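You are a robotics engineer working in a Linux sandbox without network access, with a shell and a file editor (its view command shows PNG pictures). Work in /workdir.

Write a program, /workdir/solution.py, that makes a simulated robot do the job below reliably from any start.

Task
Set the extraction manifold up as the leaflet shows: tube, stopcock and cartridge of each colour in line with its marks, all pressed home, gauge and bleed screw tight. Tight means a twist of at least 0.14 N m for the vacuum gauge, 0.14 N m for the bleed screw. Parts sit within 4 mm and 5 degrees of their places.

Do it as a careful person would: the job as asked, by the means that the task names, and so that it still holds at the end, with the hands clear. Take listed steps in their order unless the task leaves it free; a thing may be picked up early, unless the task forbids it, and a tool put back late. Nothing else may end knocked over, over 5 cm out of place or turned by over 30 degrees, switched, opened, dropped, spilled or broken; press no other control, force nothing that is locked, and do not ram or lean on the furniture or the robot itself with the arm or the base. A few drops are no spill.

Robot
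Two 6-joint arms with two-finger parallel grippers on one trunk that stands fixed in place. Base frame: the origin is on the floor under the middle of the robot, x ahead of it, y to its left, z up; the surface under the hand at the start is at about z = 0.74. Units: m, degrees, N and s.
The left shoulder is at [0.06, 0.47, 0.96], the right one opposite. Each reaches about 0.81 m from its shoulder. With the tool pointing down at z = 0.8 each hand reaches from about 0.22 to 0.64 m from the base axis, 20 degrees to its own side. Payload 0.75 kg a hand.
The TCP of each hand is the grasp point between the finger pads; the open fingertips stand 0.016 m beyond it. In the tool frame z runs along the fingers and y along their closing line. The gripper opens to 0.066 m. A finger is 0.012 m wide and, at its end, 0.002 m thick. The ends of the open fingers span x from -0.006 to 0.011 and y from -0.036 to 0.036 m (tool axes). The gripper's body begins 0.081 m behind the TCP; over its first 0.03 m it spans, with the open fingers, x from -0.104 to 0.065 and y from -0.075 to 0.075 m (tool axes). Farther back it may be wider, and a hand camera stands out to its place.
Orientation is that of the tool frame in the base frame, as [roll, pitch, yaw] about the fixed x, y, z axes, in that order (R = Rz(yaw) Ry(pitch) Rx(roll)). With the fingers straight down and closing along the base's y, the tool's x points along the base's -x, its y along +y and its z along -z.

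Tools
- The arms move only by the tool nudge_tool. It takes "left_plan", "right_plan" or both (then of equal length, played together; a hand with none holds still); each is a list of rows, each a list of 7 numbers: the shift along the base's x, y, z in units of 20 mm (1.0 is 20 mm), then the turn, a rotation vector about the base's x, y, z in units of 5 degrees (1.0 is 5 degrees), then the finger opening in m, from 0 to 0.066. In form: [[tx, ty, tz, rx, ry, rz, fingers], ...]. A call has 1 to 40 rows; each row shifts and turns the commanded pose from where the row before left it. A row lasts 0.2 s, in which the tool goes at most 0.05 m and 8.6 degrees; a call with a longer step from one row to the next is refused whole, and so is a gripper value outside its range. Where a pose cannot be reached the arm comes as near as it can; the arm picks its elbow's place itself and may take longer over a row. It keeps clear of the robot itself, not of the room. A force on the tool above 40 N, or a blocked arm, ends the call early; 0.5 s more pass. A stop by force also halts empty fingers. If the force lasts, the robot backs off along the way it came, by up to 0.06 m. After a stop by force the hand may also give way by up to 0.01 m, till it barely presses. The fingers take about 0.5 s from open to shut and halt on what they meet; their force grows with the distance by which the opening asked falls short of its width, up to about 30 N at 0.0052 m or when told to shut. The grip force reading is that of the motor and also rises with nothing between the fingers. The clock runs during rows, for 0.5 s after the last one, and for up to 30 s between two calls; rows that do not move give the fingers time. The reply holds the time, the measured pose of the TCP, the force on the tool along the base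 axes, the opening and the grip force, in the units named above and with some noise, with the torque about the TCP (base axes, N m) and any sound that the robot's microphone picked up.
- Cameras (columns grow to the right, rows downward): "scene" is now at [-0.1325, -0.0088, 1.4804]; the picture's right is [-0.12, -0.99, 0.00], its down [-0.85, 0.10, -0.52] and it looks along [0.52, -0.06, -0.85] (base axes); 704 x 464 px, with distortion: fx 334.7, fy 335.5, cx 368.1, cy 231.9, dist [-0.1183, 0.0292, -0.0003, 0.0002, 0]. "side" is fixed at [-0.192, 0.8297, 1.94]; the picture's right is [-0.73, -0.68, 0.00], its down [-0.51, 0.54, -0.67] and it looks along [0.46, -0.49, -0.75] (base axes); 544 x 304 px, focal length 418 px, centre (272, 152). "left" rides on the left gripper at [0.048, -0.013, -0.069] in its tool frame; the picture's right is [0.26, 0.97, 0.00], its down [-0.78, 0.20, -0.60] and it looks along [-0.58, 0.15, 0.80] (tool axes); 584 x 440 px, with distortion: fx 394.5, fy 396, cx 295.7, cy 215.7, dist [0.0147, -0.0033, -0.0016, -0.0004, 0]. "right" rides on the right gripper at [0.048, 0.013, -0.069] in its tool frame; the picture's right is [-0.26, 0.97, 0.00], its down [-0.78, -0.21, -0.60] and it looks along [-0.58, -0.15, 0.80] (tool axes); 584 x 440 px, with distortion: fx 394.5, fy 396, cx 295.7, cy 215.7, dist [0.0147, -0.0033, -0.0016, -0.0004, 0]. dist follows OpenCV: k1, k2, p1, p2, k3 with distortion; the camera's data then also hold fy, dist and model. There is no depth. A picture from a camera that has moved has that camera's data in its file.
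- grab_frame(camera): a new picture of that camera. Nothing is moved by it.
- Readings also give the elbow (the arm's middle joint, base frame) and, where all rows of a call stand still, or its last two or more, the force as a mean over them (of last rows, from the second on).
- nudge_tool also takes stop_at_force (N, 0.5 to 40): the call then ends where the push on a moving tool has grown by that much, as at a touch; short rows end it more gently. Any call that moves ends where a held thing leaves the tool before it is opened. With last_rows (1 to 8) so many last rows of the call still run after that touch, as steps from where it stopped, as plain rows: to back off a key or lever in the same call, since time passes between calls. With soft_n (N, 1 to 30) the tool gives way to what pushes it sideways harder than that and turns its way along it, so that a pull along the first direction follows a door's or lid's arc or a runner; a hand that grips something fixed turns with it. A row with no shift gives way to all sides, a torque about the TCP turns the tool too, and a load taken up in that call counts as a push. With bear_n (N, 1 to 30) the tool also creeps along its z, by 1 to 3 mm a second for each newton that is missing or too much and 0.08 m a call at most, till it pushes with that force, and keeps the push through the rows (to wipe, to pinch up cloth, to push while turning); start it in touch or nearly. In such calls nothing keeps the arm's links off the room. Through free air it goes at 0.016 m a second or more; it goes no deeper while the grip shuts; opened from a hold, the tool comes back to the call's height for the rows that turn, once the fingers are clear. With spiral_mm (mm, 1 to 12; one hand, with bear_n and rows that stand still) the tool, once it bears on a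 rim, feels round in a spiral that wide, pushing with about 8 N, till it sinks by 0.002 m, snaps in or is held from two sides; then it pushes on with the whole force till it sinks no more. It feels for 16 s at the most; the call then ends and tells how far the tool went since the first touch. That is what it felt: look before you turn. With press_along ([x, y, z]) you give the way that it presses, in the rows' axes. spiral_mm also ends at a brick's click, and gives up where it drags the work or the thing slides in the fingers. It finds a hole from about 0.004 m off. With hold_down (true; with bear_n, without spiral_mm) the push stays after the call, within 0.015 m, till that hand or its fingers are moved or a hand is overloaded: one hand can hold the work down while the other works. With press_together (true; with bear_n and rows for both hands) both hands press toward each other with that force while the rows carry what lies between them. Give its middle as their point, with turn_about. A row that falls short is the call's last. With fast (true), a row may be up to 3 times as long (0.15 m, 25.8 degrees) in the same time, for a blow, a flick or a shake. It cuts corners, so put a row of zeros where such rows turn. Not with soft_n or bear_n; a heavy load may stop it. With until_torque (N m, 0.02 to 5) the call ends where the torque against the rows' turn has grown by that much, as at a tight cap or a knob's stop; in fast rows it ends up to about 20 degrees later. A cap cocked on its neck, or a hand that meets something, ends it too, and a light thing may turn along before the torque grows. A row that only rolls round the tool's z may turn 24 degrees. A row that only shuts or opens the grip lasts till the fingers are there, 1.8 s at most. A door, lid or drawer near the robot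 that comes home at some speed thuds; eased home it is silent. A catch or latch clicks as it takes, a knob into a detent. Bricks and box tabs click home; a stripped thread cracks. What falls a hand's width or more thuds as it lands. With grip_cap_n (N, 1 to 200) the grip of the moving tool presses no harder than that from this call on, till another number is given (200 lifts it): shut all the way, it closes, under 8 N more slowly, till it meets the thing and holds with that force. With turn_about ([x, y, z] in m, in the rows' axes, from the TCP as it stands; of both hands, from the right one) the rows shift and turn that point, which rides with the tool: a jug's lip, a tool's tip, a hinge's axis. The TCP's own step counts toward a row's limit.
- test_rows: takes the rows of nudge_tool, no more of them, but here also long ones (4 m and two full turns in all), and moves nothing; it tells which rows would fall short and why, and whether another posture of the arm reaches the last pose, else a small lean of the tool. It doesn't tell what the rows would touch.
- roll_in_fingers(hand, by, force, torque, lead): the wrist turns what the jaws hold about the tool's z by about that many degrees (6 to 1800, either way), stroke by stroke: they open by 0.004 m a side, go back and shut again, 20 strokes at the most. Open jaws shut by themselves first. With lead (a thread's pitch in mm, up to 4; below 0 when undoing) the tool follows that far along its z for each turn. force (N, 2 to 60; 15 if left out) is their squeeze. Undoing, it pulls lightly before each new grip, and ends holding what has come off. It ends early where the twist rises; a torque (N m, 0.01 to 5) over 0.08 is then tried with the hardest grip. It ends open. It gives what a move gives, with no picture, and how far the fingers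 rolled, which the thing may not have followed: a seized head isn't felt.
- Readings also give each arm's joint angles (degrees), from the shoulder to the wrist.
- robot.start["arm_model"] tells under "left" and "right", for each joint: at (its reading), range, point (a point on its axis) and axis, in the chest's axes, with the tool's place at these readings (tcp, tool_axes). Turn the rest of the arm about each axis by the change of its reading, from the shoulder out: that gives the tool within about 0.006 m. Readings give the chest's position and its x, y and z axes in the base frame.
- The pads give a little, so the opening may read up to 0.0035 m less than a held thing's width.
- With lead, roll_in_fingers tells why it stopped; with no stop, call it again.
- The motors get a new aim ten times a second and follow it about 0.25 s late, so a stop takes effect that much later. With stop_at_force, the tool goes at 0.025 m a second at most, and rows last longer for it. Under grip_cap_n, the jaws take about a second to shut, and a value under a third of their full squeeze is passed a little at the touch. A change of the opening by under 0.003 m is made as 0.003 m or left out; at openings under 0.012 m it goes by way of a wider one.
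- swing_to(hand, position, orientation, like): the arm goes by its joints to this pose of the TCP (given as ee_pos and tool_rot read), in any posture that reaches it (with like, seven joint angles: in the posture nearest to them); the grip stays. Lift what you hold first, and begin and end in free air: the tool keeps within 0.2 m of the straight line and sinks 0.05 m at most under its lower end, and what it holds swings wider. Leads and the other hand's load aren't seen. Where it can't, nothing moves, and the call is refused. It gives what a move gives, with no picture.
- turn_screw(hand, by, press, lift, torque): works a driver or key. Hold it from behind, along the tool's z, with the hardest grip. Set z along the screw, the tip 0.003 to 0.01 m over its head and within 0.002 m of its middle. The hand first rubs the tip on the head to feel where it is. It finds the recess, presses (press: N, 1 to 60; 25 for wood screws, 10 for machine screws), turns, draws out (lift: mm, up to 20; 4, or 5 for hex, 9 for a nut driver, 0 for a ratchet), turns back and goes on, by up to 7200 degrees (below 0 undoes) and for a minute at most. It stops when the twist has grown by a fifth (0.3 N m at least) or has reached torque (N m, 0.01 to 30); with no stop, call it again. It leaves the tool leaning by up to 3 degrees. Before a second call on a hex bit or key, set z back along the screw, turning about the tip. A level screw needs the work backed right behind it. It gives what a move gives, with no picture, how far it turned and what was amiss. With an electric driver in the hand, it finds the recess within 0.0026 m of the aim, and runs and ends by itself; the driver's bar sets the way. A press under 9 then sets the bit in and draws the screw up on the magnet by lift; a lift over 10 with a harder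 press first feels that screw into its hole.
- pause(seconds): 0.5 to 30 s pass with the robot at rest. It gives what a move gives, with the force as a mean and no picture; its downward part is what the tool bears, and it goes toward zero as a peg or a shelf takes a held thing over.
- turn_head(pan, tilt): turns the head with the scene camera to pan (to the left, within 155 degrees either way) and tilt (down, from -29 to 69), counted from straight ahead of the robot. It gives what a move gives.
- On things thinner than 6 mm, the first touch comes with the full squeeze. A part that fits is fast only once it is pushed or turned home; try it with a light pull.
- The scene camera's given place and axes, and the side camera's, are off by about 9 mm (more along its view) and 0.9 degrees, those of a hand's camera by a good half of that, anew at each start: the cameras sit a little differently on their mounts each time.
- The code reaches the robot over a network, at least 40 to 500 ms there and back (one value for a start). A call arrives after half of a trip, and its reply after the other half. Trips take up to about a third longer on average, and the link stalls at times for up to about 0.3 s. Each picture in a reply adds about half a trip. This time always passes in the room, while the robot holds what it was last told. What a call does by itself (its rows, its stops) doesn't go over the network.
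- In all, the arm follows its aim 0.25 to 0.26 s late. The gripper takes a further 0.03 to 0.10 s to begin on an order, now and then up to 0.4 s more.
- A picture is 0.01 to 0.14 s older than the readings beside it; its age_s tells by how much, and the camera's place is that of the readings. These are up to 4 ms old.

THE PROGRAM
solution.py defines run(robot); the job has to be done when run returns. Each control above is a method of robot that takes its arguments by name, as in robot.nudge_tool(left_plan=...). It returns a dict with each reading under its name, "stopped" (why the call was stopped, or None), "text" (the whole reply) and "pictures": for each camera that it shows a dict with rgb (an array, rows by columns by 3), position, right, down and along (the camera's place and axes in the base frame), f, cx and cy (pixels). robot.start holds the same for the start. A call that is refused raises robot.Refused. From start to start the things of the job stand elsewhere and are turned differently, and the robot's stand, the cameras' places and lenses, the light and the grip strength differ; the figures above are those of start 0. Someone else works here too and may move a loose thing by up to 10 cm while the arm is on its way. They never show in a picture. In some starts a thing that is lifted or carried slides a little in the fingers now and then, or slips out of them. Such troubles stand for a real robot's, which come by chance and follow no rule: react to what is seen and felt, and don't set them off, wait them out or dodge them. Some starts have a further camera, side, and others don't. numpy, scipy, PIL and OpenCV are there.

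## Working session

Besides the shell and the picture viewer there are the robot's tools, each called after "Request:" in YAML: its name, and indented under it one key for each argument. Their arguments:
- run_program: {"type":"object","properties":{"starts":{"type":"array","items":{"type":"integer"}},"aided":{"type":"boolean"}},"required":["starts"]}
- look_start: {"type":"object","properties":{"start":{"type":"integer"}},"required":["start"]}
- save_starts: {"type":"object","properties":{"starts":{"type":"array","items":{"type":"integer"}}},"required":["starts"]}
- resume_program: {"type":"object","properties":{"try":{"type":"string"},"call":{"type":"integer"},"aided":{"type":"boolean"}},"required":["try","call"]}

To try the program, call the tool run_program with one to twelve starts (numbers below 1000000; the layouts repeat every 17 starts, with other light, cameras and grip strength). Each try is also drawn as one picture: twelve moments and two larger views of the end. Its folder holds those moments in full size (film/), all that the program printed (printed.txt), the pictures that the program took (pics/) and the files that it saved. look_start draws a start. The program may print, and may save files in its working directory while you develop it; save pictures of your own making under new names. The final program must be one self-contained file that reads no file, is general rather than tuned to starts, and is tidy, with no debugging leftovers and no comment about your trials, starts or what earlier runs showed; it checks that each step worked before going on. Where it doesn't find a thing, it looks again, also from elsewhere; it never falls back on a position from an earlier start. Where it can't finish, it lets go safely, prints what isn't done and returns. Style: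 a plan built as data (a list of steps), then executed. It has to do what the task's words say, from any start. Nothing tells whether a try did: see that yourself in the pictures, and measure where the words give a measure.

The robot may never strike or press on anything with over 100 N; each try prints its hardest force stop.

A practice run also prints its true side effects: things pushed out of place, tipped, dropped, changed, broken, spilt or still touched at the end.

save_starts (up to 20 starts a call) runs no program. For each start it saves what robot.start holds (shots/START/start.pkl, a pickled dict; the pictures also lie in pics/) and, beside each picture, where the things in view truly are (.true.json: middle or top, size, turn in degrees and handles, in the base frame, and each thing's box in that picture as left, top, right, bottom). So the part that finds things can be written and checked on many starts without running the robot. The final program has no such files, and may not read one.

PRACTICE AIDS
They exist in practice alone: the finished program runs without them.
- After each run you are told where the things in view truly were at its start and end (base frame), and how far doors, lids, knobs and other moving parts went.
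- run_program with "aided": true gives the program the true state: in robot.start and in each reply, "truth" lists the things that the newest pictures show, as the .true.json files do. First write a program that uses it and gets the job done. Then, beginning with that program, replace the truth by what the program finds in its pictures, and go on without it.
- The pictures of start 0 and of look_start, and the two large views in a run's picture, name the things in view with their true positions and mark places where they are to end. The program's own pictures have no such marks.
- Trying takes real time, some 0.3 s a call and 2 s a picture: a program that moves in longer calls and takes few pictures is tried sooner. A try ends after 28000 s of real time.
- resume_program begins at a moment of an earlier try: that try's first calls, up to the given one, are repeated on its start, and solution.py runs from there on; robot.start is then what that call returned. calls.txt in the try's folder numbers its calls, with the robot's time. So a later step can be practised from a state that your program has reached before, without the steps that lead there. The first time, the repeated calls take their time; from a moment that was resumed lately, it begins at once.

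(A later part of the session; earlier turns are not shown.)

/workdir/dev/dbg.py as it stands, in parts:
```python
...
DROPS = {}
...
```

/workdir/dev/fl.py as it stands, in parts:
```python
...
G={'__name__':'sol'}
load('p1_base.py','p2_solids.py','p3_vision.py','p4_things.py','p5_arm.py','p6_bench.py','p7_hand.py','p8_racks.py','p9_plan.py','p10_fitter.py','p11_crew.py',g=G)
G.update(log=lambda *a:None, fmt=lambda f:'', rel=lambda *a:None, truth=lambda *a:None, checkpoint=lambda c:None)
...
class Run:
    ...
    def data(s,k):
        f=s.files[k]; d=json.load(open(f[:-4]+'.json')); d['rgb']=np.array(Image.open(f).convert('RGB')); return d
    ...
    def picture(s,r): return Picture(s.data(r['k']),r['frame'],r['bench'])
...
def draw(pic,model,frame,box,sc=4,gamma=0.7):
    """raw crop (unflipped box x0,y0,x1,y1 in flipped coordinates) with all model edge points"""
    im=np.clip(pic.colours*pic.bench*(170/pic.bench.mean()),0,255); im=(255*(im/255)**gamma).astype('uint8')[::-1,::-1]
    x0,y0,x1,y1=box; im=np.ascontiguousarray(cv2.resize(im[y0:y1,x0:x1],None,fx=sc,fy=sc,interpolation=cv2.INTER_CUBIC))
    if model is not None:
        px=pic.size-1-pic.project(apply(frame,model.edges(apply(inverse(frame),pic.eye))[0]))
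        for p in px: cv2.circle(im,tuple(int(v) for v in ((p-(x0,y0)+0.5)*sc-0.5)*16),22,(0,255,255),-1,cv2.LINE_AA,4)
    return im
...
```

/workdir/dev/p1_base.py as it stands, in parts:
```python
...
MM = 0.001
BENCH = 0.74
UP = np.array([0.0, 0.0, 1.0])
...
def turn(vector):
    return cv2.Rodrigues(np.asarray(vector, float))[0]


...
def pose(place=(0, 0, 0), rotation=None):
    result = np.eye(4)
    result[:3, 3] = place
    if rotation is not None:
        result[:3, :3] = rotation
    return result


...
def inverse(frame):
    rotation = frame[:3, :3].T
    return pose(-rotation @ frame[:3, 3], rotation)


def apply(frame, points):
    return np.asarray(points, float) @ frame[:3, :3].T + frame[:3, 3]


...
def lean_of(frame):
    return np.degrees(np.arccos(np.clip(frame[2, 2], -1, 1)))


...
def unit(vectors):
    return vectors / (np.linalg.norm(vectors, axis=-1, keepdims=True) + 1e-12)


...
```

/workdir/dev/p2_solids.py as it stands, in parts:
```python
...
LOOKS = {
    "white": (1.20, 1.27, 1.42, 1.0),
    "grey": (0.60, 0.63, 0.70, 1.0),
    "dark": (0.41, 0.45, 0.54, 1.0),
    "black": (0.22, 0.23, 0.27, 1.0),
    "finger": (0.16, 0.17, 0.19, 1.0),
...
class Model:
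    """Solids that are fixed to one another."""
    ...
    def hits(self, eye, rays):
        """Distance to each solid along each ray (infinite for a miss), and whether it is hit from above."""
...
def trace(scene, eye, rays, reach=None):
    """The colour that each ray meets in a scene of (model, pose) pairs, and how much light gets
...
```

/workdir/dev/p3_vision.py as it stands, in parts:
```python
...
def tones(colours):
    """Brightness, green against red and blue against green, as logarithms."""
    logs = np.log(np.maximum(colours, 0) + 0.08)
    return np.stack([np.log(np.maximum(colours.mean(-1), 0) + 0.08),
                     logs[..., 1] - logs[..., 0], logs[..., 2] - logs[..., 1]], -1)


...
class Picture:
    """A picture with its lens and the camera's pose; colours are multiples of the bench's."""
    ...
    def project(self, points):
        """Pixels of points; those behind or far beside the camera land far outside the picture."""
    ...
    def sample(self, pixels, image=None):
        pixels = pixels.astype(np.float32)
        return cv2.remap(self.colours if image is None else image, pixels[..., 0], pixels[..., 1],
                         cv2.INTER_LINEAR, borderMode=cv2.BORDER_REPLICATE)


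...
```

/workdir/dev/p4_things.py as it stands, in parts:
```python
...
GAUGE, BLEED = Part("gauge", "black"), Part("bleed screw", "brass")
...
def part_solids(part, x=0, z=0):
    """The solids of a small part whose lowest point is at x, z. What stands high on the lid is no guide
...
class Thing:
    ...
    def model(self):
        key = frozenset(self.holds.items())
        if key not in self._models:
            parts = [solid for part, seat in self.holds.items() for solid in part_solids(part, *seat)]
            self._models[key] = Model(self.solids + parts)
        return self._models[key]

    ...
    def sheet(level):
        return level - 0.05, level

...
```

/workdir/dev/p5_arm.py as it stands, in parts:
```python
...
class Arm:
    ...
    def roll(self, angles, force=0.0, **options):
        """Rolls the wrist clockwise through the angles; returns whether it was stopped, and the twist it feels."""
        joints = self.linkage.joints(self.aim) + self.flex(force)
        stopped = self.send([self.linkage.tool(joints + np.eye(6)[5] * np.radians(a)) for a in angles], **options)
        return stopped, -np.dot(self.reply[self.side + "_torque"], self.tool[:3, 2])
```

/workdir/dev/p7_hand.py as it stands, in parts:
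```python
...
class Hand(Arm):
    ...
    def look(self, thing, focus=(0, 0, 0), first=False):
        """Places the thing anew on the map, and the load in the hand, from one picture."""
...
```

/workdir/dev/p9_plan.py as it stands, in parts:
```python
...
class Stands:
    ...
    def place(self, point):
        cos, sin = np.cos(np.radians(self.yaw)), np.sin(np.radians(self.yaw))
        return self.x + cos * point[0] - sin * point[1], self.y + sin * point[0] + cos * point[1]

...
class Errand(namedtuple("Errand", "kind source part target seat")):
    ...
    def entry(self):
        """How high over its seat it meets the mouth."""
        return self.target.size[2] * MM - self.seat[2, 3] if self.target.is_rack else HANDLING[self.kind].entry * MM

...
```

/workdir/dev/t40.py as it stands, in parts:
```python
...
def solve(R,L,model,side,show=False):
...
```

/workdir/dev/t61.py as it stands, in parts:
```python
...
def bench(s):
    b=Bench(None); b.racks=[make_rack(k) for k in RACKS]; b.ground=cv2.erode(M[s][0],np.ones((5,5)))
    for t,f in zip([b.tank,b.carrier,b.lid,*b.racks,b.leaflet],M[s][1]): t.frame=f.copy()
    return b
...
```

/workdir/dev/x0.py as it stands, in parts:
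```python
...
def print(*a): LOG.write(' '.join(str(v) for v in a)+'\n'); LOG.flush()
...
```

View /tmp/a.png

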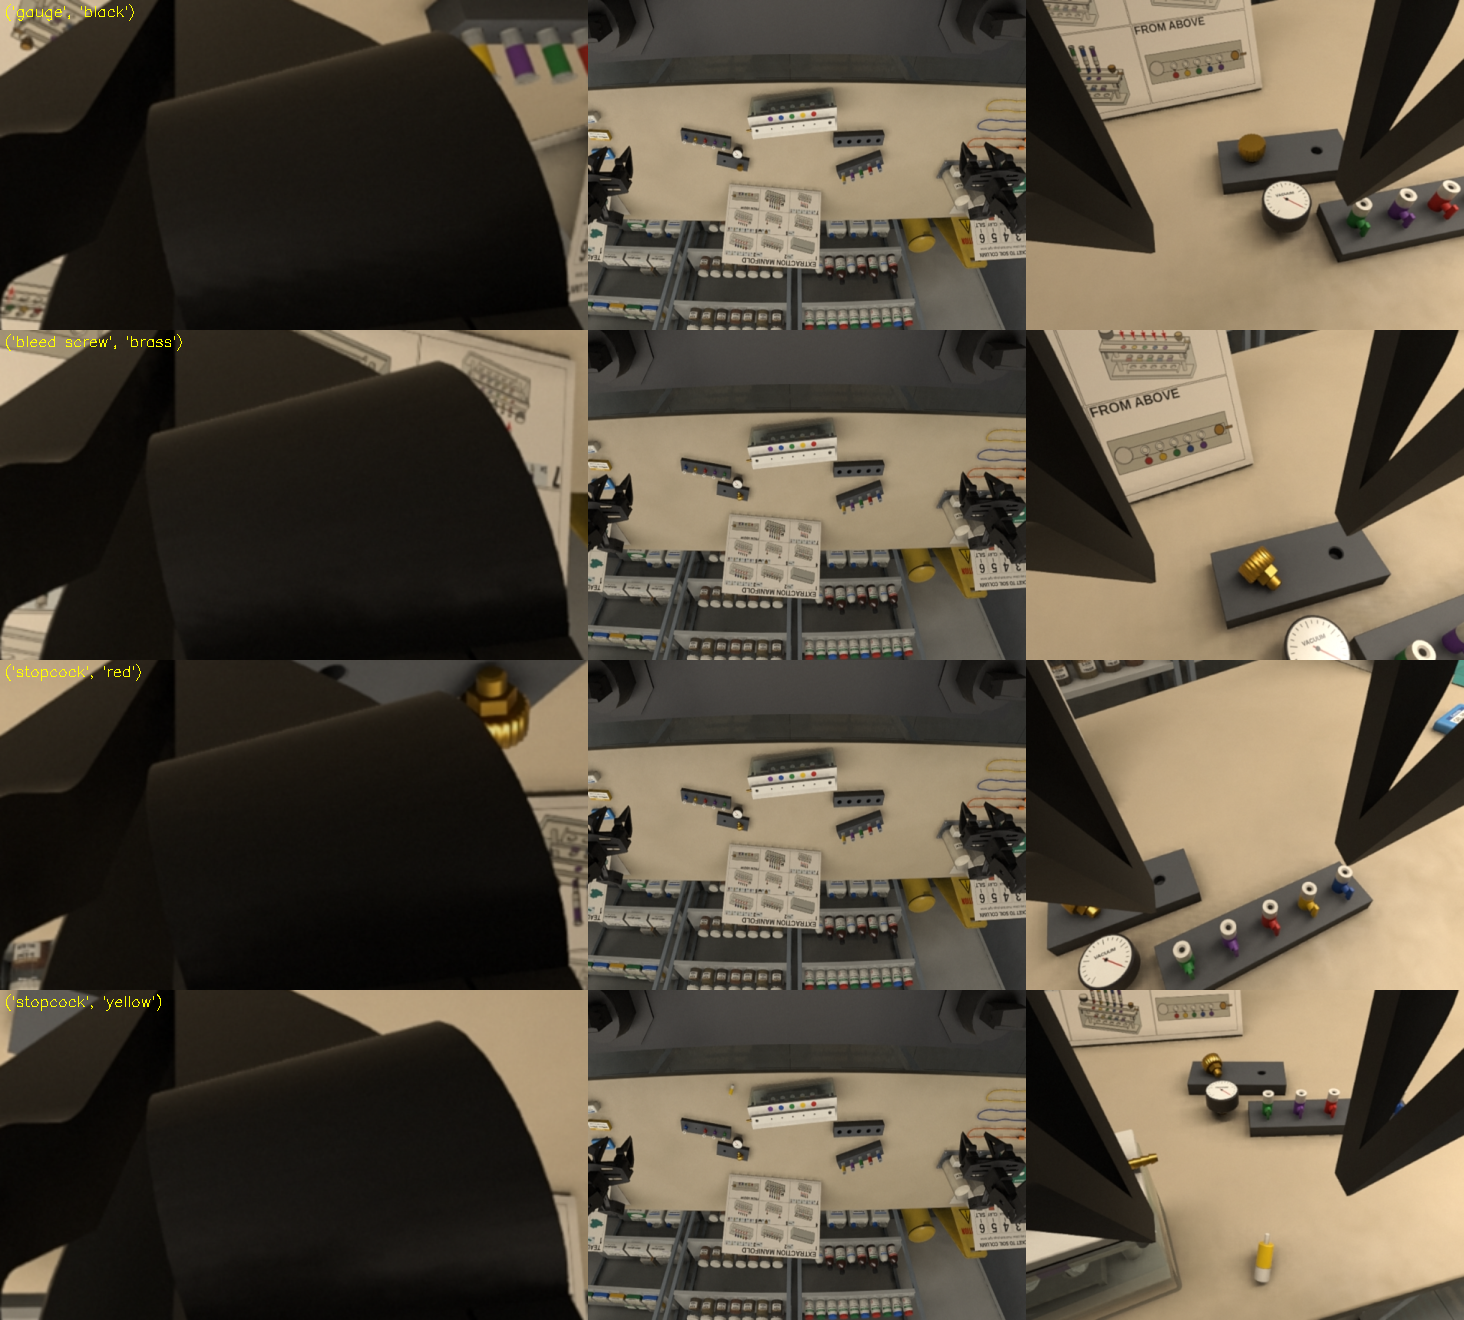

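```bash
cd /workdir/dev
cat > p12_strays.py <<'E'
# ----------------------------------------------------------------------------------------------
# Finding what has slipped out of the fingers
# ----------------------------------------------------------------------------------------------

def unlikeness(seen, colours, lights):
    """How unlike (0 to 1) the seen tones are to the colours in the best of the lights."""
    expected = tones(colours[..., None, :] * np.array(lights)[:, None])
    vivid = np.linalg.norm(expected[..., 1:], axis=-1, keepdims=True)
    grain = 0.02 * np.exp(-expected[..., :1])
    slack = np.array([0.2, 0.02, 0.03]) + np.array([0, 1, 1]) * (0.35 * vivid + grain)
    return 1 - np.exp(-(((seen[..., None, :] - expected) / slack) ** 2).sum(-1).min(-1) / 4)


class Surplus:
    """What a picture shows that is not on the map."""

    def __init__(self, picture, scene, stride=3):
        self.picture = picture
        pixels = np.dstack(np.meshgrid(*[np.arange(1, size, stride) for size in picture.size]))
        self.rays = picture.rays(pixels).reshape(*pixels.shape[:2], 3)
        self.behind = np.vstack([trace(scene, picture.eye, rays.reshape(-1, 3)).reshape(rays.shape)
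                                 for rays in np.array_split(self.rays, 12)])
        self.seen = tones(picture.sample(pixels, cv2.blur(picture.colours, (stride, stride))))
        self.strange = np.min([unlikeness(self.seen, np.roll(self.behind, shift, (0, 1)), (0.65, 0.85, 1.1))
                               for shift in product((-2, 0, 2), repeat=2)], 0)

    def evidence(self, look):
        """For each ray, by how much a material explains the picture better than the map does."""
        colours = look[3] * np.array(look[:3]) + (1 - look[3]) * self.behind
        return self.strange - unlikeness(self.seen, colours, (0.45, 0.7, 1.0))

    def blobs(self, looks):
        """The ray to each patch of the given materials, and the solid angle that it fills."""
        mask = np.max([self.evidence(LOOKS[look]) for look in looks], 0) > 0.3
        count, labels = cv2.connectedComponents(cv2.morphologyEx(mask.astype(np.uint8), cv2.MORPH_CLOSE, np.ones((3, 3))))
        cell = np.linalg.norm(np.cross(np.gradient(self.rays, axis=0), np.gradient(self.rays, axis=1)), axis=2)
        return [(unit(self.rays[labels == k].mean(0)), cell[labels == k].sum()) for k in range(1, count)]

    def rater(self, model, place, radius):
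        """A function that rates poses of a model which keep within a radius of a place."""
        eye = self.picture.eye
        near = np.linalg.norm(np.cross(self.rays, place - eye), axis=2) < radius
        thin = int(np.sqrt(near.sum() / 900)) + 1
        near &= (np.indices(near.shape) % thin == 0).all(0)
        rays, gains = self.rays[near], np.array([self.evidence(look)[near] for look in model.looks])

        def rate(frame):
            distances = model.hits(apply(inverse(frame), eye), rays @ frame[:3, :3])[0]
            return (gains[distances.argmin(1), np.arange(len(rays))] * np.isfinite(distances.min(1))).mean()

        return rate


def meeting(lines):
    """The point nearest to lines, each given by a point and a direction, and how far the farthest passes from it."""
    across = np.array([np.eye(3) - np.outer(ray, ray) for _, ray in lines])
    eyes = np.array([eye for eye, _ in lines])[..., None]
    point = np.linalg.solve(across.sum(0), (across @ eyes).sum(0))
    return point[:, 0], np.linalg.norm(across @ (point - eyes), axis=1).max()


def likely_poses(surpluses, model, mark, place):
    """The poses of a model, with its mark near a place, that best explain what the pictures show beyond the map."""
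    radius = np.linalg.norm(model.corners - mark, axis=1).max()
    raters, random = [surplus.rater(model, place, radius + 0.01) for surplus in surpluses], np.random.default_rng(0)

    def rated(frame):
        return sum(rate(frame @ pose(-mark)) for rate in raters), frame

    drawn = [rated(pose(place, rotation)) for rotation in Rotation.random(700, random).as_matrix()]
    seeds, found = [], []
    for score, frame in sorted(drawn, key=lambda entry: -entry[0]):
        if len(seeds) < 5 and all(lean_of(inverse(seed) @ frame) > 35 for _, seed in seeds):
            seeds.append((score, frame))
    for best in seeds:
        for step in np.geomspace(5 * MM, 0.7 * MM, 160):
            shift, swing = random.normal(0, step, (2, 3)) * random.integers(0, 2, (2, 3))
            best = max(best, rated(best[1] @ pose(shift, turn(swing * (1, 1, 3) * 2 / radius))), key=lambda entry: entry[0])
        found.append((best[0], best[1] @ pose(-mark)))
    return sorted(found, key=lambda entry: -entry[0])
E
sed -i "s/'p11_crew.py',g=G/'p11_crew.py','p12_strays.py',g=G/" fl.py
cat > t69.py <<'E'
from fl import *
MK={'tube':(62,),'cartridge':(59,),'stopcock':(17,),'gauge':(26,),'bleed screw':(20,)}
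ims=[]
for n in sys.argv[1:]:
    R=Run(n); rs=[r for r in R.fits if r['n']==-1]
    for a,b in zip(rs[::2],rs[1::2]):
        part=a['part']; model=Model(part_solids(part)); mark=UP*MK[part.kind][0]*MM; looks=('black','white') if part==GAUGE else (part.colour,)
        t0=time.time(); S=[Surplus(Picture(R.data(r['k']+1),r['frame'],r['bench']),r['scene']) for r in (a,b)]; t1=time.time()
        B=[[(ray,ang*0.26**2*1e6) for ray,ang in s.blobs(looks) if ang*0.26**2>30e-6] for s in S]
        pairs=[(meeting([(S[0].picture.eye,p[0]),(S[1].picture.eye,q[0])]),p[1],q[1]) for p in B[0] for q in B[1]]
        pairs=[p for p in pairs if p[0][1]<6*MM and 0.735<p[0][0][2]<0.9 and np.linalg.norm((p[0][0]-a['at'][:3,3])[:2])<0.15]
        T=[(t['centre'],t['tilt']) for t in a['truth'] if part.colour in t['name'] and part.kind in t['name']]
        print(tuple(part),[[int(x[1]) for x in bb][:12] for bb in B],'truth',T)
        fr=None
        if pairs:
            p=max(pairs,key=lambda p:min(p[1:])); P=likely_poses(S,model,mark,p[0][0]); fr=P[0][1]
            print('    ',p[0][0],'%.1f'%(p[0][1]*1e3),[('%.3f'%s,int(lean_of(f))) for s,f in P],'centre',apply(fr,UP*model.corners[:,2].max()/2),'t %.1f %.1f'%(t1-t0,time.time()-t1))
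        row=[]
        for s in S:
            c=s.picture.size-1-s.picture.project(apply(fr,mark) if fr is not None else a['at'][:3,3]*(1,1,0)+UP*BENCH); x,y=np.clip(c,(100,90),(484,350)).astype(int); box=(x-100,y-90,x+100,y+90)
            row.append(draw(s.picture,model if fr is not None else None,fr,box,sc=1.5,gamma=0.8))
            e=np.max([s.evidence(LOOKS[l]) for l in looks],0); im=np.dstack([s.strange,e.clip(0,1),s.evidence(LOOKS['clear']).clip(0,1)])[::-1,::-1]
            row.append(cv2.resize((im*255).astype('uint8'),(358,270),interpolation=0))
        ims.append(np.hstack(row))
sheet(ims,1)
E
python t69.py 040
```

```text
('tube', 'purple') [[2481, 224, 672, 911, 89, 54], [293, 264, 107, 137]] truth [([0.357, 0.021, 0.819], 47)]
     [0.343 0.033 0.834] 1.1 [('0.062', 112), ('0.052', 89), ('0.050', 117), ('0.049', 96), ('0.033', 43)] centre [0.317 0.051 0.85 ] t 0.6 0.4
('tube', 'blue') [[1232, 584, 120, 50, 455, 140, 268], [488, 68]] truth [([0.434, 0.139, 0.748], 90)]
     [0.408 0.133 0.74 ] 2.0 [('0.137', 94), ('0.128', 106), ('0.125', 107), ('0.074', 86), ('0.071', 56)] centre [0.426 0.141 0.751] t 0.5 0.5
('tube', 'green') [[167, 647, 32], [192, 1728, 58, 76]] truth [([0.583, 0.133, 0.781], 0)]
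     [0.575 0.134 0.791] 0.2 [('0.025', 0), ('0.016', 32), ('0.011', 36), ('0.009', 165), ('0.006', 102)] centre [0.576 0.134 0.778] t 0.5 0.4
('tube', 'yellow') [[445], [423]] truth [([0.317, 0.083, 0.748], 90)]
     [0.309 0.108 0.752] 0.6 [('0.132', 112), ('0.132', 100), ('0.111', 107), ('0.110', 90), ('0.100', 75)] centre [0.282 0.113 0.764] t 0.5 0.4
('tube', 'red') [[179], [204, 79]] truth [([0.571, 0.17, 0.781], 0)]
     [0.563 0.171 0.792] 0.0 [('0.022', 2), ('0.022', 6), ('0.015', 164), ('0.013', 49), ('0.009', 146)] centre [0.565 0.173 0.777] t 0.5 0.4
```

View /tmp/a.png

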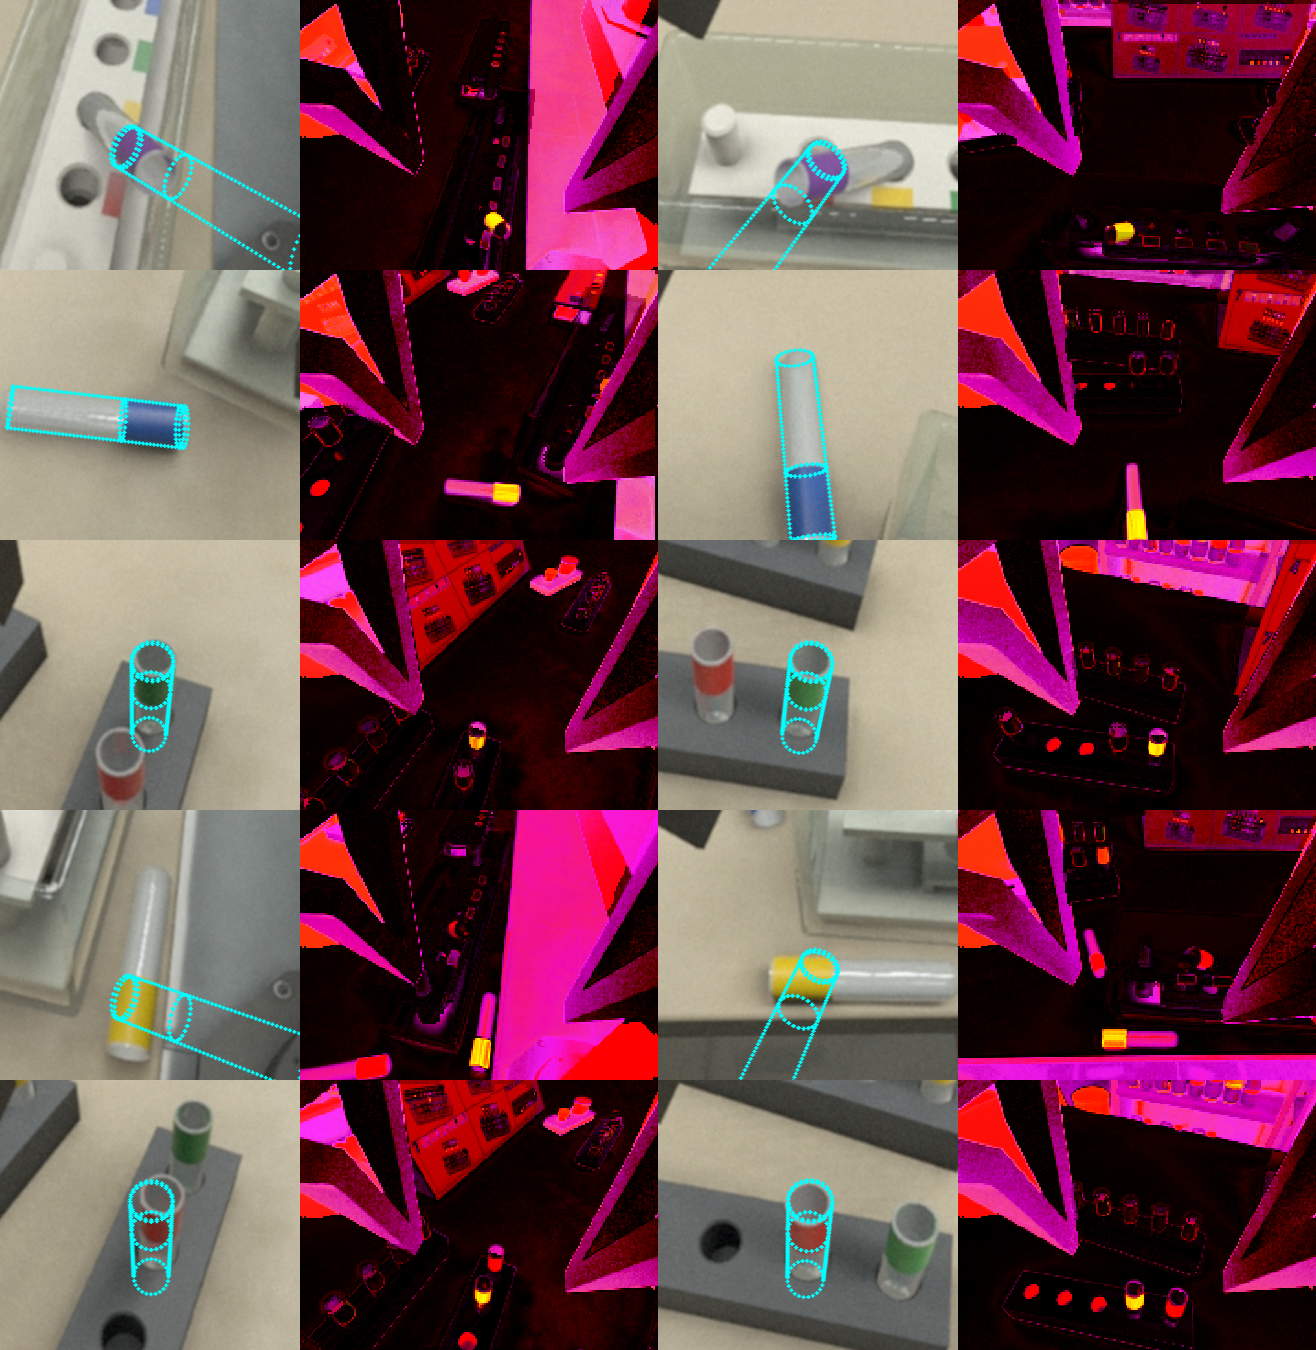

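```bash
cd /workdir/dev; ls; wc -l p*.py dbg.py drun.py; cat b.sh x.sh; cat p12_strays.py; cat t69.py
```

```text
TR.pkl
b.sh
bak5
bak6
bak7
bak8
bak9
dbg.py
drun.py
dv.py
e1.py
e10.py
e11.py
e12.py
e2.py
e3.py
e4.py
e40.py
e5.py
e50.py
e51.py
e6.py
e60.py
e7.py
e8.py
e9.py
ed.py
fl.py
geo.py
l.sh
m.py
maps.pkl
mk.sh
mont.py
p10_fitter.py
p11_crew.py
p12_strays.py
p1_base.py
p2_solids.py
p3_vision.py
p4_things.py
p5_arm.py
p6_bench.py
p7_hand.py
p8_racks.py
p9_plan.py
plot.py
r.py
s.sh
t1.py
t10.py
t11.py
t12.py
t13.py
t14.py
t15.py
t16.py
t17.py
t18.py
t19.py
t2.py
t20.py
t21.py
t22.py
t23.py
t24.py
t25.py
t26.py
t27.py
t28.py
t29.py
t3.py
t30.py
t31.py
t32.py
t33.py
t34.py
t4.py
t40.py
t41.py
t5.py
t50.py
t51.py
t52.py
t53.py
t54.py
t55.py
t56.py
t57.py
t58.py
t59.py
t6.py
t60.py
t61.py
t62.py
t63.py
t64.py
t65.py
t66.py
t67.py
t68.py
t69.py
t7.py
t8.py
t9.py
x.sh
x0.py
xrun.py
   390 p10_fitter.py
   205 p11_crew.py
    80 p12_strays.py
   105 p1_base.py
   164 p2_solids.py
   290 p3_vision.py
   176 p4_things.py
   212 p5_arm.py
    74 p6_bench.py
   231 p7_hand.py
   104 p8_racks.py
   248 p9_plan.py
    13 plot.py
    82 dbg.py
    37 drun.py
  2411 total
#!/bin/bash
# b.sh [last step] [run call] -> dev solution.py
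cd /workdir/dev; R=None; [ -n "$2" ] && R="'$(ls -d /workdir/runs/$2*/ | tail -1)ck$3.pkl'"
echo "RESUME, LAST = $R, ${1:-99}" > /tmp/cfg.py
./mk.sh p1_base.py p2_solids.py p3_vision.py p4_things.py p5_arm.py p6_bench.py p7_hand.py p8_racks.py p9_plan.py p10_fitter.py p11_crew.py dbg.py /tmp/cfg.py drun.py
#!/bin/bash
# x.sh exp.py run call -> experiment solution.py
cd /workdir/dev; echo "RESUME = '$(ls -d /workdir/runs/$2*/ | tail -1)ck$3.pkl'" > /tmp/cfg.py
./mk.sh $(ls p[0-9]_*.py p1[0-9]_*.py | sort -V) dbg.py /tmp/cfg.py $1 xrun.py
# ----------------------------------------------------------------------------------------------
# Finding what has slipped out of the fingers
# ----------------------------------------------------------------------------------------------

def unlikeness(seen, colours, lights):
    """How unlike (0 to 1) the seen tones are to the colours in the best of the lights."""
    expected = tones(colours[..., None, :] * np.array(lights)[:, None])
    vivid = np.linalg.norm(expected[..., 1:], axis=-1, keepdims=True)
    grain = 0.02 * np.exp(-expected[..., :1])
    slack = np.array([0.2, 0.02, 0.03]) + np.array([0, 1, 1]) * (0.35 * vivid + grain)
    return 1 - np.exp(-(((seen[..., None, :] - expected) / slack) ** 2).sum(-1).min(-1) / 4)


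class Surplus:
    """What a picture shows that is not on the map."""

    def __init__(self, picture, scene, stride=3):
        self.picture = picture
        pixels = np.dstack(np.meshgrid(*[np.arange(1, size, stride) for size in picture.size]))
        self.rays = picture.rays(pixels).reshape(*pixels.shape[:2], 3)
        self.behind = np.vstack([trace(scene, picture.eye, rays.reshape(-1, 3)).reshape(rays.shape)
                                 for rays in np.array_split(self.rays, 12)])
        self.seen = tones(picture.sample(pixels, cv2.blur(picture.colours, (stride, stride))))
        self.strange = np.min([unlikeness(self.seen, np.roll(self.behind, shift, (0, 1)), (0.65, 0.85, 1.1))
                               for shift in product((-2, 0, 2), repeat=2)], 0)

    def evidence(self, look):
        """For each ray, by how much a material explains the picture better than the map does."""
        colours = look[3] * np.array(look[:3]) + (1 - look[3]) * self.behind
        return self.strange - unlikeness(self.seen, colours, (0.45, 0.7, 1.0))

    def blobs(self, looks):
        """The ray to each patch of the given materials, and the solid angle that it fills."""
        mask = np.max([self.evidence(LOOKS[look]) for look in looks], 0) > 0.3
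        count, labels = cv2.connectedComponents(cv2.morphologyEx(mask.astype(np.uint8), cv2.MORPH_CLOSE, np.ones((3, 3))))
        cell = np.linalg.norm(np.cross(np.gradient(self.rays, axis=0), np.gradient(self.rays, axis=1)), axis=2)
        return [(unit(self.rays[labels == k].mean(0)), cell[labels == k].sum()) for k in range(1, count)]

    def rater(self, model, place, radius):
        """A function that rates poses of a model which keep within a radius of a place."""
        eye = self.picture.eye
        near = np.linalg.norm(np.cross(self.rays, place - eye), axis=2) < radius
        thin = int(np.sqrt(near.sum() / 900)) + 1
        near &= (np.indices(near.shape) % thin == 0).all(0)
        rays, gains = self.rays[near], np.array([self.evidence(look)[near] for look in model.looks])

        def rate(frame):
            distances = model.hits(apply(inverse(frame), eye), rays @ frame[:3, :3])[0]
            return (gains[distances.argmin(1), np.arange(len(rays))] * np.isfinite(distances.min(1))).mean()

        return rate


def meeting(lines):
    """The point nearest to lines, each given by a point and a direction, and how far the farthest passes from it."""
    across = np.array([np.eye(3) - np.outer(ray, ray) for _, ray in lines])
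    eyes = np.array([eye for eye, _ in lines])[..., None]
    point = np.linalg.solve(across.sum(0), (across @ eyes).sum(0))
    return point[:, 0], np.linalg.norm(across @ (point - eyes), axis=1).max()


def likely_poses(surpluses, model, mark, place):
    """The poses of a model, with its mark near a place, that best explain what the pictures show beyond the map."""
    radius = np.linalg.norm(model.corners - mark, axis=1).max()
    raters, random = [surplus.rater(model, place, radius + 0.01) for surplus in surpluses], np.random.default_rng(0)

    def rated(frame):
        return sum(rate(frame @ pose(-mark)) for rate in raters), frame

    drawn = [rated(pose(place, rotation)) for rotation in Rotation.random(700, random).as_matrix()]
    seeds, found = [], []
    for score, frame in sorted(drawn, key=lambda entry: -entry[0]):
        if len(seeds) < 5 and all(lean_of(inverse(seed) @ frame) > 35 for _, seed in seeds):
            seeds.append((score, frame))
    for best in seeds:
        for step in np.geomspace(5 * MM, 0.7 * MM, 160):
            shift, swing = random.normal(0, step, (2, 3)) * random.integers(0, 2, (2, 3))
            best = max(best, rated(best[1] @ pose(shift, turn(swing * (1, 1, 3) * 2 / radius))), key=lambda entry: entry[0])
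        found.append((best[0], best[1] @ pose(-mark)))
    return sorted(found, key=lambda entry: -entry[0])
from fl import *
MK={'tube':(62,),'cartridge':(59,),'stopcock':(17,),'gauge':(26,),'bleed screw':(20,)}
ims=[]
for n in sys.argv[1:]:
    R=Run(n); rs=[r for r in R.fits if r['n']==-1]
    for a,b in zip(rs[::2],rs[1::2]):
        part=a['part']; model=Model(part_solids(part)); mark=UP*MK[part.kind][0]*MM; looks=('black','white') if part==GAUGE else (part.colour,)
        t0=time.time(); S=[Surplus(Picture(R.data(r['k']+1),r['frame'],r['bench']),r['scene']) for r in (a,b)]; t1=time.time()
        B=[[(ray,ang*0.26**2*1e6) for ray,ang in s.blobs(looks) if ang*0.26**2>30e-6] for s in S]
        pairs=[(meeting([(S[0].picture.eye,p[0]),(S[1].picture.eye,q[0])]),p[1],q[1]) for p in B[0] for q in B[1]]
        pairs=[p for p in pairs if p[0][1]<6*MM and 0.735<p[0][0][2]<0.9 and np.linalg.norm((p[0][0]-a['at'][:3,3])[:2])<0.15]
        T=[(t['centre'],t['tilt']) for t in a['truth'] if part.colour in t['name'] and part.kind in t['name']]
        print(tuple(part),[[int(x[1]) for x in bb][:12] for bb in B],'truth',T)
        fr=None
        if pairs:
            p=max(pairs,key=lambda p:min(p[1:])); P=likely_poses(S,model,mark,p[0][0]); fr=P[0][1]
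            print('    ',p[0][0],'%.1f'%(p[0][1]*1e3),[('%.3f'%s,int(lean_of(f))) for s,f in P],'centre',apply(fr,UP*model.corners[:,2].max()/2),'t %.1f %.1f'%(t1-t0,time.time()-t1))
        row=[]
        for s in S:
            c=s.picture.size-1-s.picture.project(apply(fr,mark) if fr is not None else a['at'][:3,3]*(1,1,0)+UP*BENCH); x,y=np.clip(c,(100,90),(484,350)).astype(int); box=(x-100,y-90,x+100,y+90)
            row.append(draw(s.picture,model if fr is not None else None,fr,box,sc=1.5,gamma=0.8))
            e=np.max([s.evidence(LOOKS[l]) for l in looks],0); im=np.dstack([s.strange,e.clip(0,1),s.evidence(LOOKS['clear']).clip(0,1)])[::-1,::-1]
            row.append(cv2.resize((im*255).astype('uint8'),(358,270),interpolation=0))
        ims.append(np.hstack(row))
sheet(ims,1)
```

```bash
cd /workdir/dev; cat p1_base.py p2_solids.py
```

```text
"""Sets up a vacuum extraction manifold with a two-armed robot.

The arms are soft and their readings are only roughly true, so every grasp and every insertion
is steered by the hand's own camera: solid models of the parts are fitted to the edges in its
pictures. The scene camera supplies a map of the bench, which is used to plan the grasps and to
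slide the tank to where the working arm reaches it.
"""
from collections import namedtuple
from contextlib import contextmanager, suppress
from itertools import islice, product

import cv2
import numpy as np
from scipy.optimize import least_squares, linear_sum_assignment
from scipy.sparse import csr_matrix
from scipy.sparse.csgraph import dijkstra
from scipy.spatial import ConvexHull
from scipy.spatial.distance import cdist
from scipy.spatial.transform import Rotation

MM = 0.001
BENCH = 0.74
UP = np.array([0.0, 0.0, 1.0])
COLOURS = ("red", "yellow", "green", "blue", "purple")


class Trouble(Exception):
    """A step could not be done."""


class Lost(Trouble):
    """A thing is not where the map has it."""

    def __init__(self, thing):
        super().__init__(f"the {thing.name} was not found")
        self.thing = thing


class Dropped(Trouble):
    """A load has slipped out of the fingers."""


class Moved(Trouble):
    """A thing has turned up in another place, so that the way to it must be planned anew."""


# ----------------------------------------------------------------------------------------------
# Poses: 4 x 4 matrices, metres and degrees
# ----------------------------------------------------------------------------------------------

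def turn(vector):
    return cv2.Rodrigues(np.asarray(vector, float))[0]


def turn_vector(matrix):
    return Rotation.from_matrix(matrix).as_rotvec()


def pose(place=(0, 0, 0), rotation=None):
    result = np.eye(4)
    result[:3, 3] = place
    if rotation is not None:
        result[:3, :3] = rotation
    return result


def planar(x, y, yaw, z=0.0):
    return pose((x, y, z), turn(UP * np.radians(yaw)))


def lift(height):
    return pose(UP * height)


def inverse(frame):
    rotation = frame[:3, :3].T
    return pose(-rotation @ frame[:3, 3], rotation)


def apply(frame, points):
    return np.asarray(points, float) @ frame[:3, :3].T + frame[:3, 3]


def yaw_of(frame):
    return np.degrees(np.arctan2(frame[1, 0], frame[0, 0]))


def lean_of(frame):
    return np.degrees(np.arccos(np.clip(frame[2, 2], -1, 1)))


def wrap(angle):
    return (angle + 180) % 360 - 180


def unit(vectors):
    return vectors / (np.linalg.norm(vectors, axis=-1, keepdims=True) + 1e-12)


def tool_pose(place, heading, tilt=0.0):
    """The tool pointing down, then leant by tilt so that it points toward the heading."""
    leant = turn((0, -np.radians(tilt), 0)) @ np.diag([-1.0, 1.0, -1.0])
    return pose(place, turn(UP * np.radians(heading)) @ leant)


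# ----------------------------------------------------------------------------------------------
# Solid models
# ----------------------------------------------------------------------------------------------

# How each material looks, as a multiple of the bench's red, green and blue, and how opaque it is.
LOOKS = {
    "white": (1.20, 1.27, 1.42, 1.0),
    "grey": (0.60, 0.63, 0.70, 1.0),
    "dark": (0.41, 0.45, 0.54, 1.0),
    "black": (0.22, 0.23, 0.27, 1.0),
    "finger": (0.16, 0.17, 0.19, 1.0),
    "brass": (0.80, 0.62, 0.17, 1.0),
    "clear": (0.62, 0.68, 0.78, 0.65),
    "glass": (0.62, 0.82, 0.85, 0.14),
    "glass edges": (1.0, 1.0, 1.0, 0.0),
    "red": (1.10, 0.38, 0.40, 1.0),
    "yellow": (1.30, 1.18, 0.40, 1.0),
    "green": (0.42, 0.88, 0.60, 1.0),
    "blue": (0.42, 0.65, 1.38, 1.0),
    "purple": (0.72, 0.52, 1.18, 1.0),
}
SIDE_LIGHT = np.array([0.56, 0.53, 0.48])
EDGE_SPACING = 1.25 * MM


class Hull:
    """A convex solid with flat faces. trust tells how far a fit may rely on its edges."""

    through = 0

    def __init__(self, corners, look, trust=1.0):
        self.corners, self.look, self.trust = np.array(corners, float) * MM, look, trust
        hull = ConvexHull(self.corners)
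        self.planes = hull.equations[np.unique(hull.equations.round(5), axis=0, return_index=True)[1]]
        self.lines = sorted(
            tuple(sorted(set(hull.simplices[face]) & set(hull.simplices[other])))
            for face, others in enumerate(hull.neighbors) for other in others
            if face < other and hull.equations[face, :3] @ hull.equations[other, :3] < 0.95)

    def edges(self):
        points, tangents = [], []
        for first, second in self.lines:
            start, span = self.corners[first], self.corners[second] - self.corners[first]
            count = int(np.linalg.norm(span) / EDGE_SPACING - 0.33)
            points.append(start + np.outer((np.arange(count) + 1) / (count + 1), span))
            tangents.append(np.tile(unit(span), (count, 1)))
        return np.vstack(points), np.vstack(tangents)


class Cylinder:
    """An upright cylinder; one of no height is a printed disc or the mouth of a hole. A countersunk mouth
    shows through the last few mm of what lies over it."""

    def __init__(self, x, y, diameter, bottom, top, look, trust=1.0, through=0):
        self.flat, self.through = top == bottom, through * MM
        top += 0.05 * self.flat
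        self.shape = np.array([x, y, diameter / 2, bottom, top]) * MM
        self.look, self.trust = look, trust
        x, y, radius = x * MM, y * MM, diameter / 2 * MM
        self.corners = np.array([(x + radius * np.cos(a), y + radius * np.sin(a), z * MM)
                                 for a in np.arange(8) * np.pi / 4 for z in (bottom, top)])

    def edges(self):
        x, y, radius, bottom, top = self.shape
        count = 24 if radius > 5.3 * MM else 12
        angles = np.arange(count) * 2 * np.pi / count
        outward = np.column_stack([np.cos(angles), np.sin(angles), 0 * angles])
        heights = (top,) if self.flat else (bottom, top)
        return (np.vstack([(x, y, z) + radius * outward for z in heights]),
                np.vstack([np.cross(UP, outward)] * len(heights)))

    def outline(self, eye):
        """Points on the two lines that bound the cylinder as seen from the eye."""
        x, y, radius, bottom, top = self.shape
        count = int((top - bottom) / (1.5 * MM) - 0.33)
        toward = np.arctan2(eye[1] - y, eye[0] - x)
        spread = np.arccos(min(1.0, radius / (np.hypot(eye[0] - x, eye[1] - y) + 1e-9)))
        return np.array([(x + radius * np.cos(a), y + radius * np.sin(a), z)
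                         for a in (toward - spread, toward + spread)
                         for z in np.linspace(bottom, top, max(count, 0) + 2)[1:-1]]).reshape(-1, 3)


def box(xs, ys, zs, look, trust=1.0):
    """A box between the given limits in mm; a single number stands for a width about zero."""
    xs, ys, zs = [(-v / 2, v / 2) if np.isscalar(v) else v for v in (xs, ys, zs)]
    return Hull([(x, y, z) for x in xs for y in ys for z in zs], look, trust)


class Model:
    """Solids that are fixed to one another."""

    def __init__(self, solids):
        self.solids = solids
        self.rounds = [s for s in solids if isinstance(s, Cylinder)]
        hulls = [s for s in solids if isinstance(s, Hull)]
        self.shapes = np.array([s.shape for s in self.rounds]).reshape(-1, 5)
        most = max([len(s.planes) for s in hulls], default=1)
        self.planes = np.array([np.resize(s.planes, (most, 4)) for s in hulls]).reshape(-1, most, 4)
        self.looks = np.array([LOOKS[s.look] for s in self.rounds + hulls])
        self.corners = np.vstack([s.corners for s in solids])
        self.fixed_edges = [(*s.edges(), s) for s in solids if s.trust]

    def edges(self, eye):
        """Points, tangents, trust and glassiness of all edges that may show from the eye."""
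        found = list(self.fixed_edges)
        for solid in self.rounds:
            if solid.trust:
                points = solid.outline(eye)
                found.append((points, np.tile(UP, (len(points), 1)), solid))
        counts = [len(f[0]) for f in found]
        return (np.vstack([f[0] + f[2].through * unit(eye - f[0]) for f in found]), np.vstack([f[1] for f in found]),
                np.repeat([f[2].trust for f in found], counts),
                np.repeat([f[2].look.startswith("glass") for f in found], counts))

    def gap(self, points):
        """How far each point is from the nearest solid, at least."""
        sideways = np.linalg.norm(points[:, None, :2] - self.shapes[:, :2], axis=2) - self.shapes[:, 2]
        rounds = np.maximum(sideways, np.maximum(self.shapes[:, 3] - points[:, 2:], points[:, 2:] - self.shapes[:, 4]))
        hulls = (self.planes[..., :3] @ points.T + self.planes[..., 3:]).max(1).T
        return np.hstack([rounds, hulls]).min(1)

    def hits(self, eye, rays):
        """Distance to each solid along each ray (infinite for a miss), and whether it is hit from above."""
        with np.errstate(divide="ignore", invalid="ignore"):
            offset = eye[:2] - self.shapes[:, :2]
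            flat = (rays[:, :2] ** 2).sum(1)[:, None] + 1e-12
            half = rays[:, :2] @ offset.T
            root = np.sqrt(half ** 2 - flat * ((offset ** 2).sum(1) - self.shapes[:, 2] ** 2))
            low, high = [(self.shapes[:, k] - eye[2]) / rays[:, 2:] for k in (3, 4)]
            side, cap = (-half - root) / flat, np.minimum(low, high)
            enter, leave = np.maximum(side, cap), np.minimum((-half + root) / flat, np.maximum(low, high))
            round_hits = np.where((enter < leave) & (enter > 0), enter, np.inf) - [s.through for s in self.rounds]
            round_tops = (cap > side) & (rays[:, 2:] < 0)
            slope = (rays @ self.planes[..., :3].reshape(-1, 3).T).reshape(len(rays), *self.planes.shape[:2])
            reach = -(self.planes[..., :3] @ eye + self.planes[..., 3]) / slope
            entries = np.where(slope < 0, reach, -np.inf)
            enter, leave = entries.max(2), np.where(slope > 0, reach, np.inf).min(2)
            hull_hits = np.where((enter < leave) & (enter > 0), enter, np.inf)
            hull_tops = self.planes[np.arange(len(self.planes)), entries.argmax(2), 2] > 0.8
        return np.hstack([round_hits, hull_hits]), np.hstack([round_tops, hull_tops])


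def trace(scene, eye, rays, reach=None):
    """The colour that each ray meets in a scene of (model, pose) pairs, and how much light gets
    as far as reach."""
    distances, tops, looks = [], [], []
    for model, frame in scene:
        distance, top = model.hits(apply(inverse(frame), eye), rays @ frame[:3, :3])
        met = np.isfinite(distance).any(0)
        distances.append(distance[:, met])
        tops.append(top[:, met])
        looks.append(model.looks[met])
    distances, tops, looks = np.hstack(distances), np.hstack(tops), np.vstack(looks)
    order = np.argsort(distances, 1)[:, :9]
    distances, tops = np.take_along_axis(distances, order, 1), np.take_along_axis(tops, order, 1)
    opacity = looks[order, 3] * np.isfinite(distances)
    colours = looks[order, :3] * np.where((tops | (opacity < 1))[..., None], 1.0, SIDE_LIGHT)
    through = np.cumprod(np.column_stack([np.ones(len(rays)), 1 - opacity]), 1)
    colour = (colours * (opacity * through[:, :-1])[..., None]).sum(1) + through[:, -1:]
    if reach is None:
        return colour
    return colour, np.prod(1 - opacity * (distances < reach[:, None] - 0.4 * MM), 1)
```

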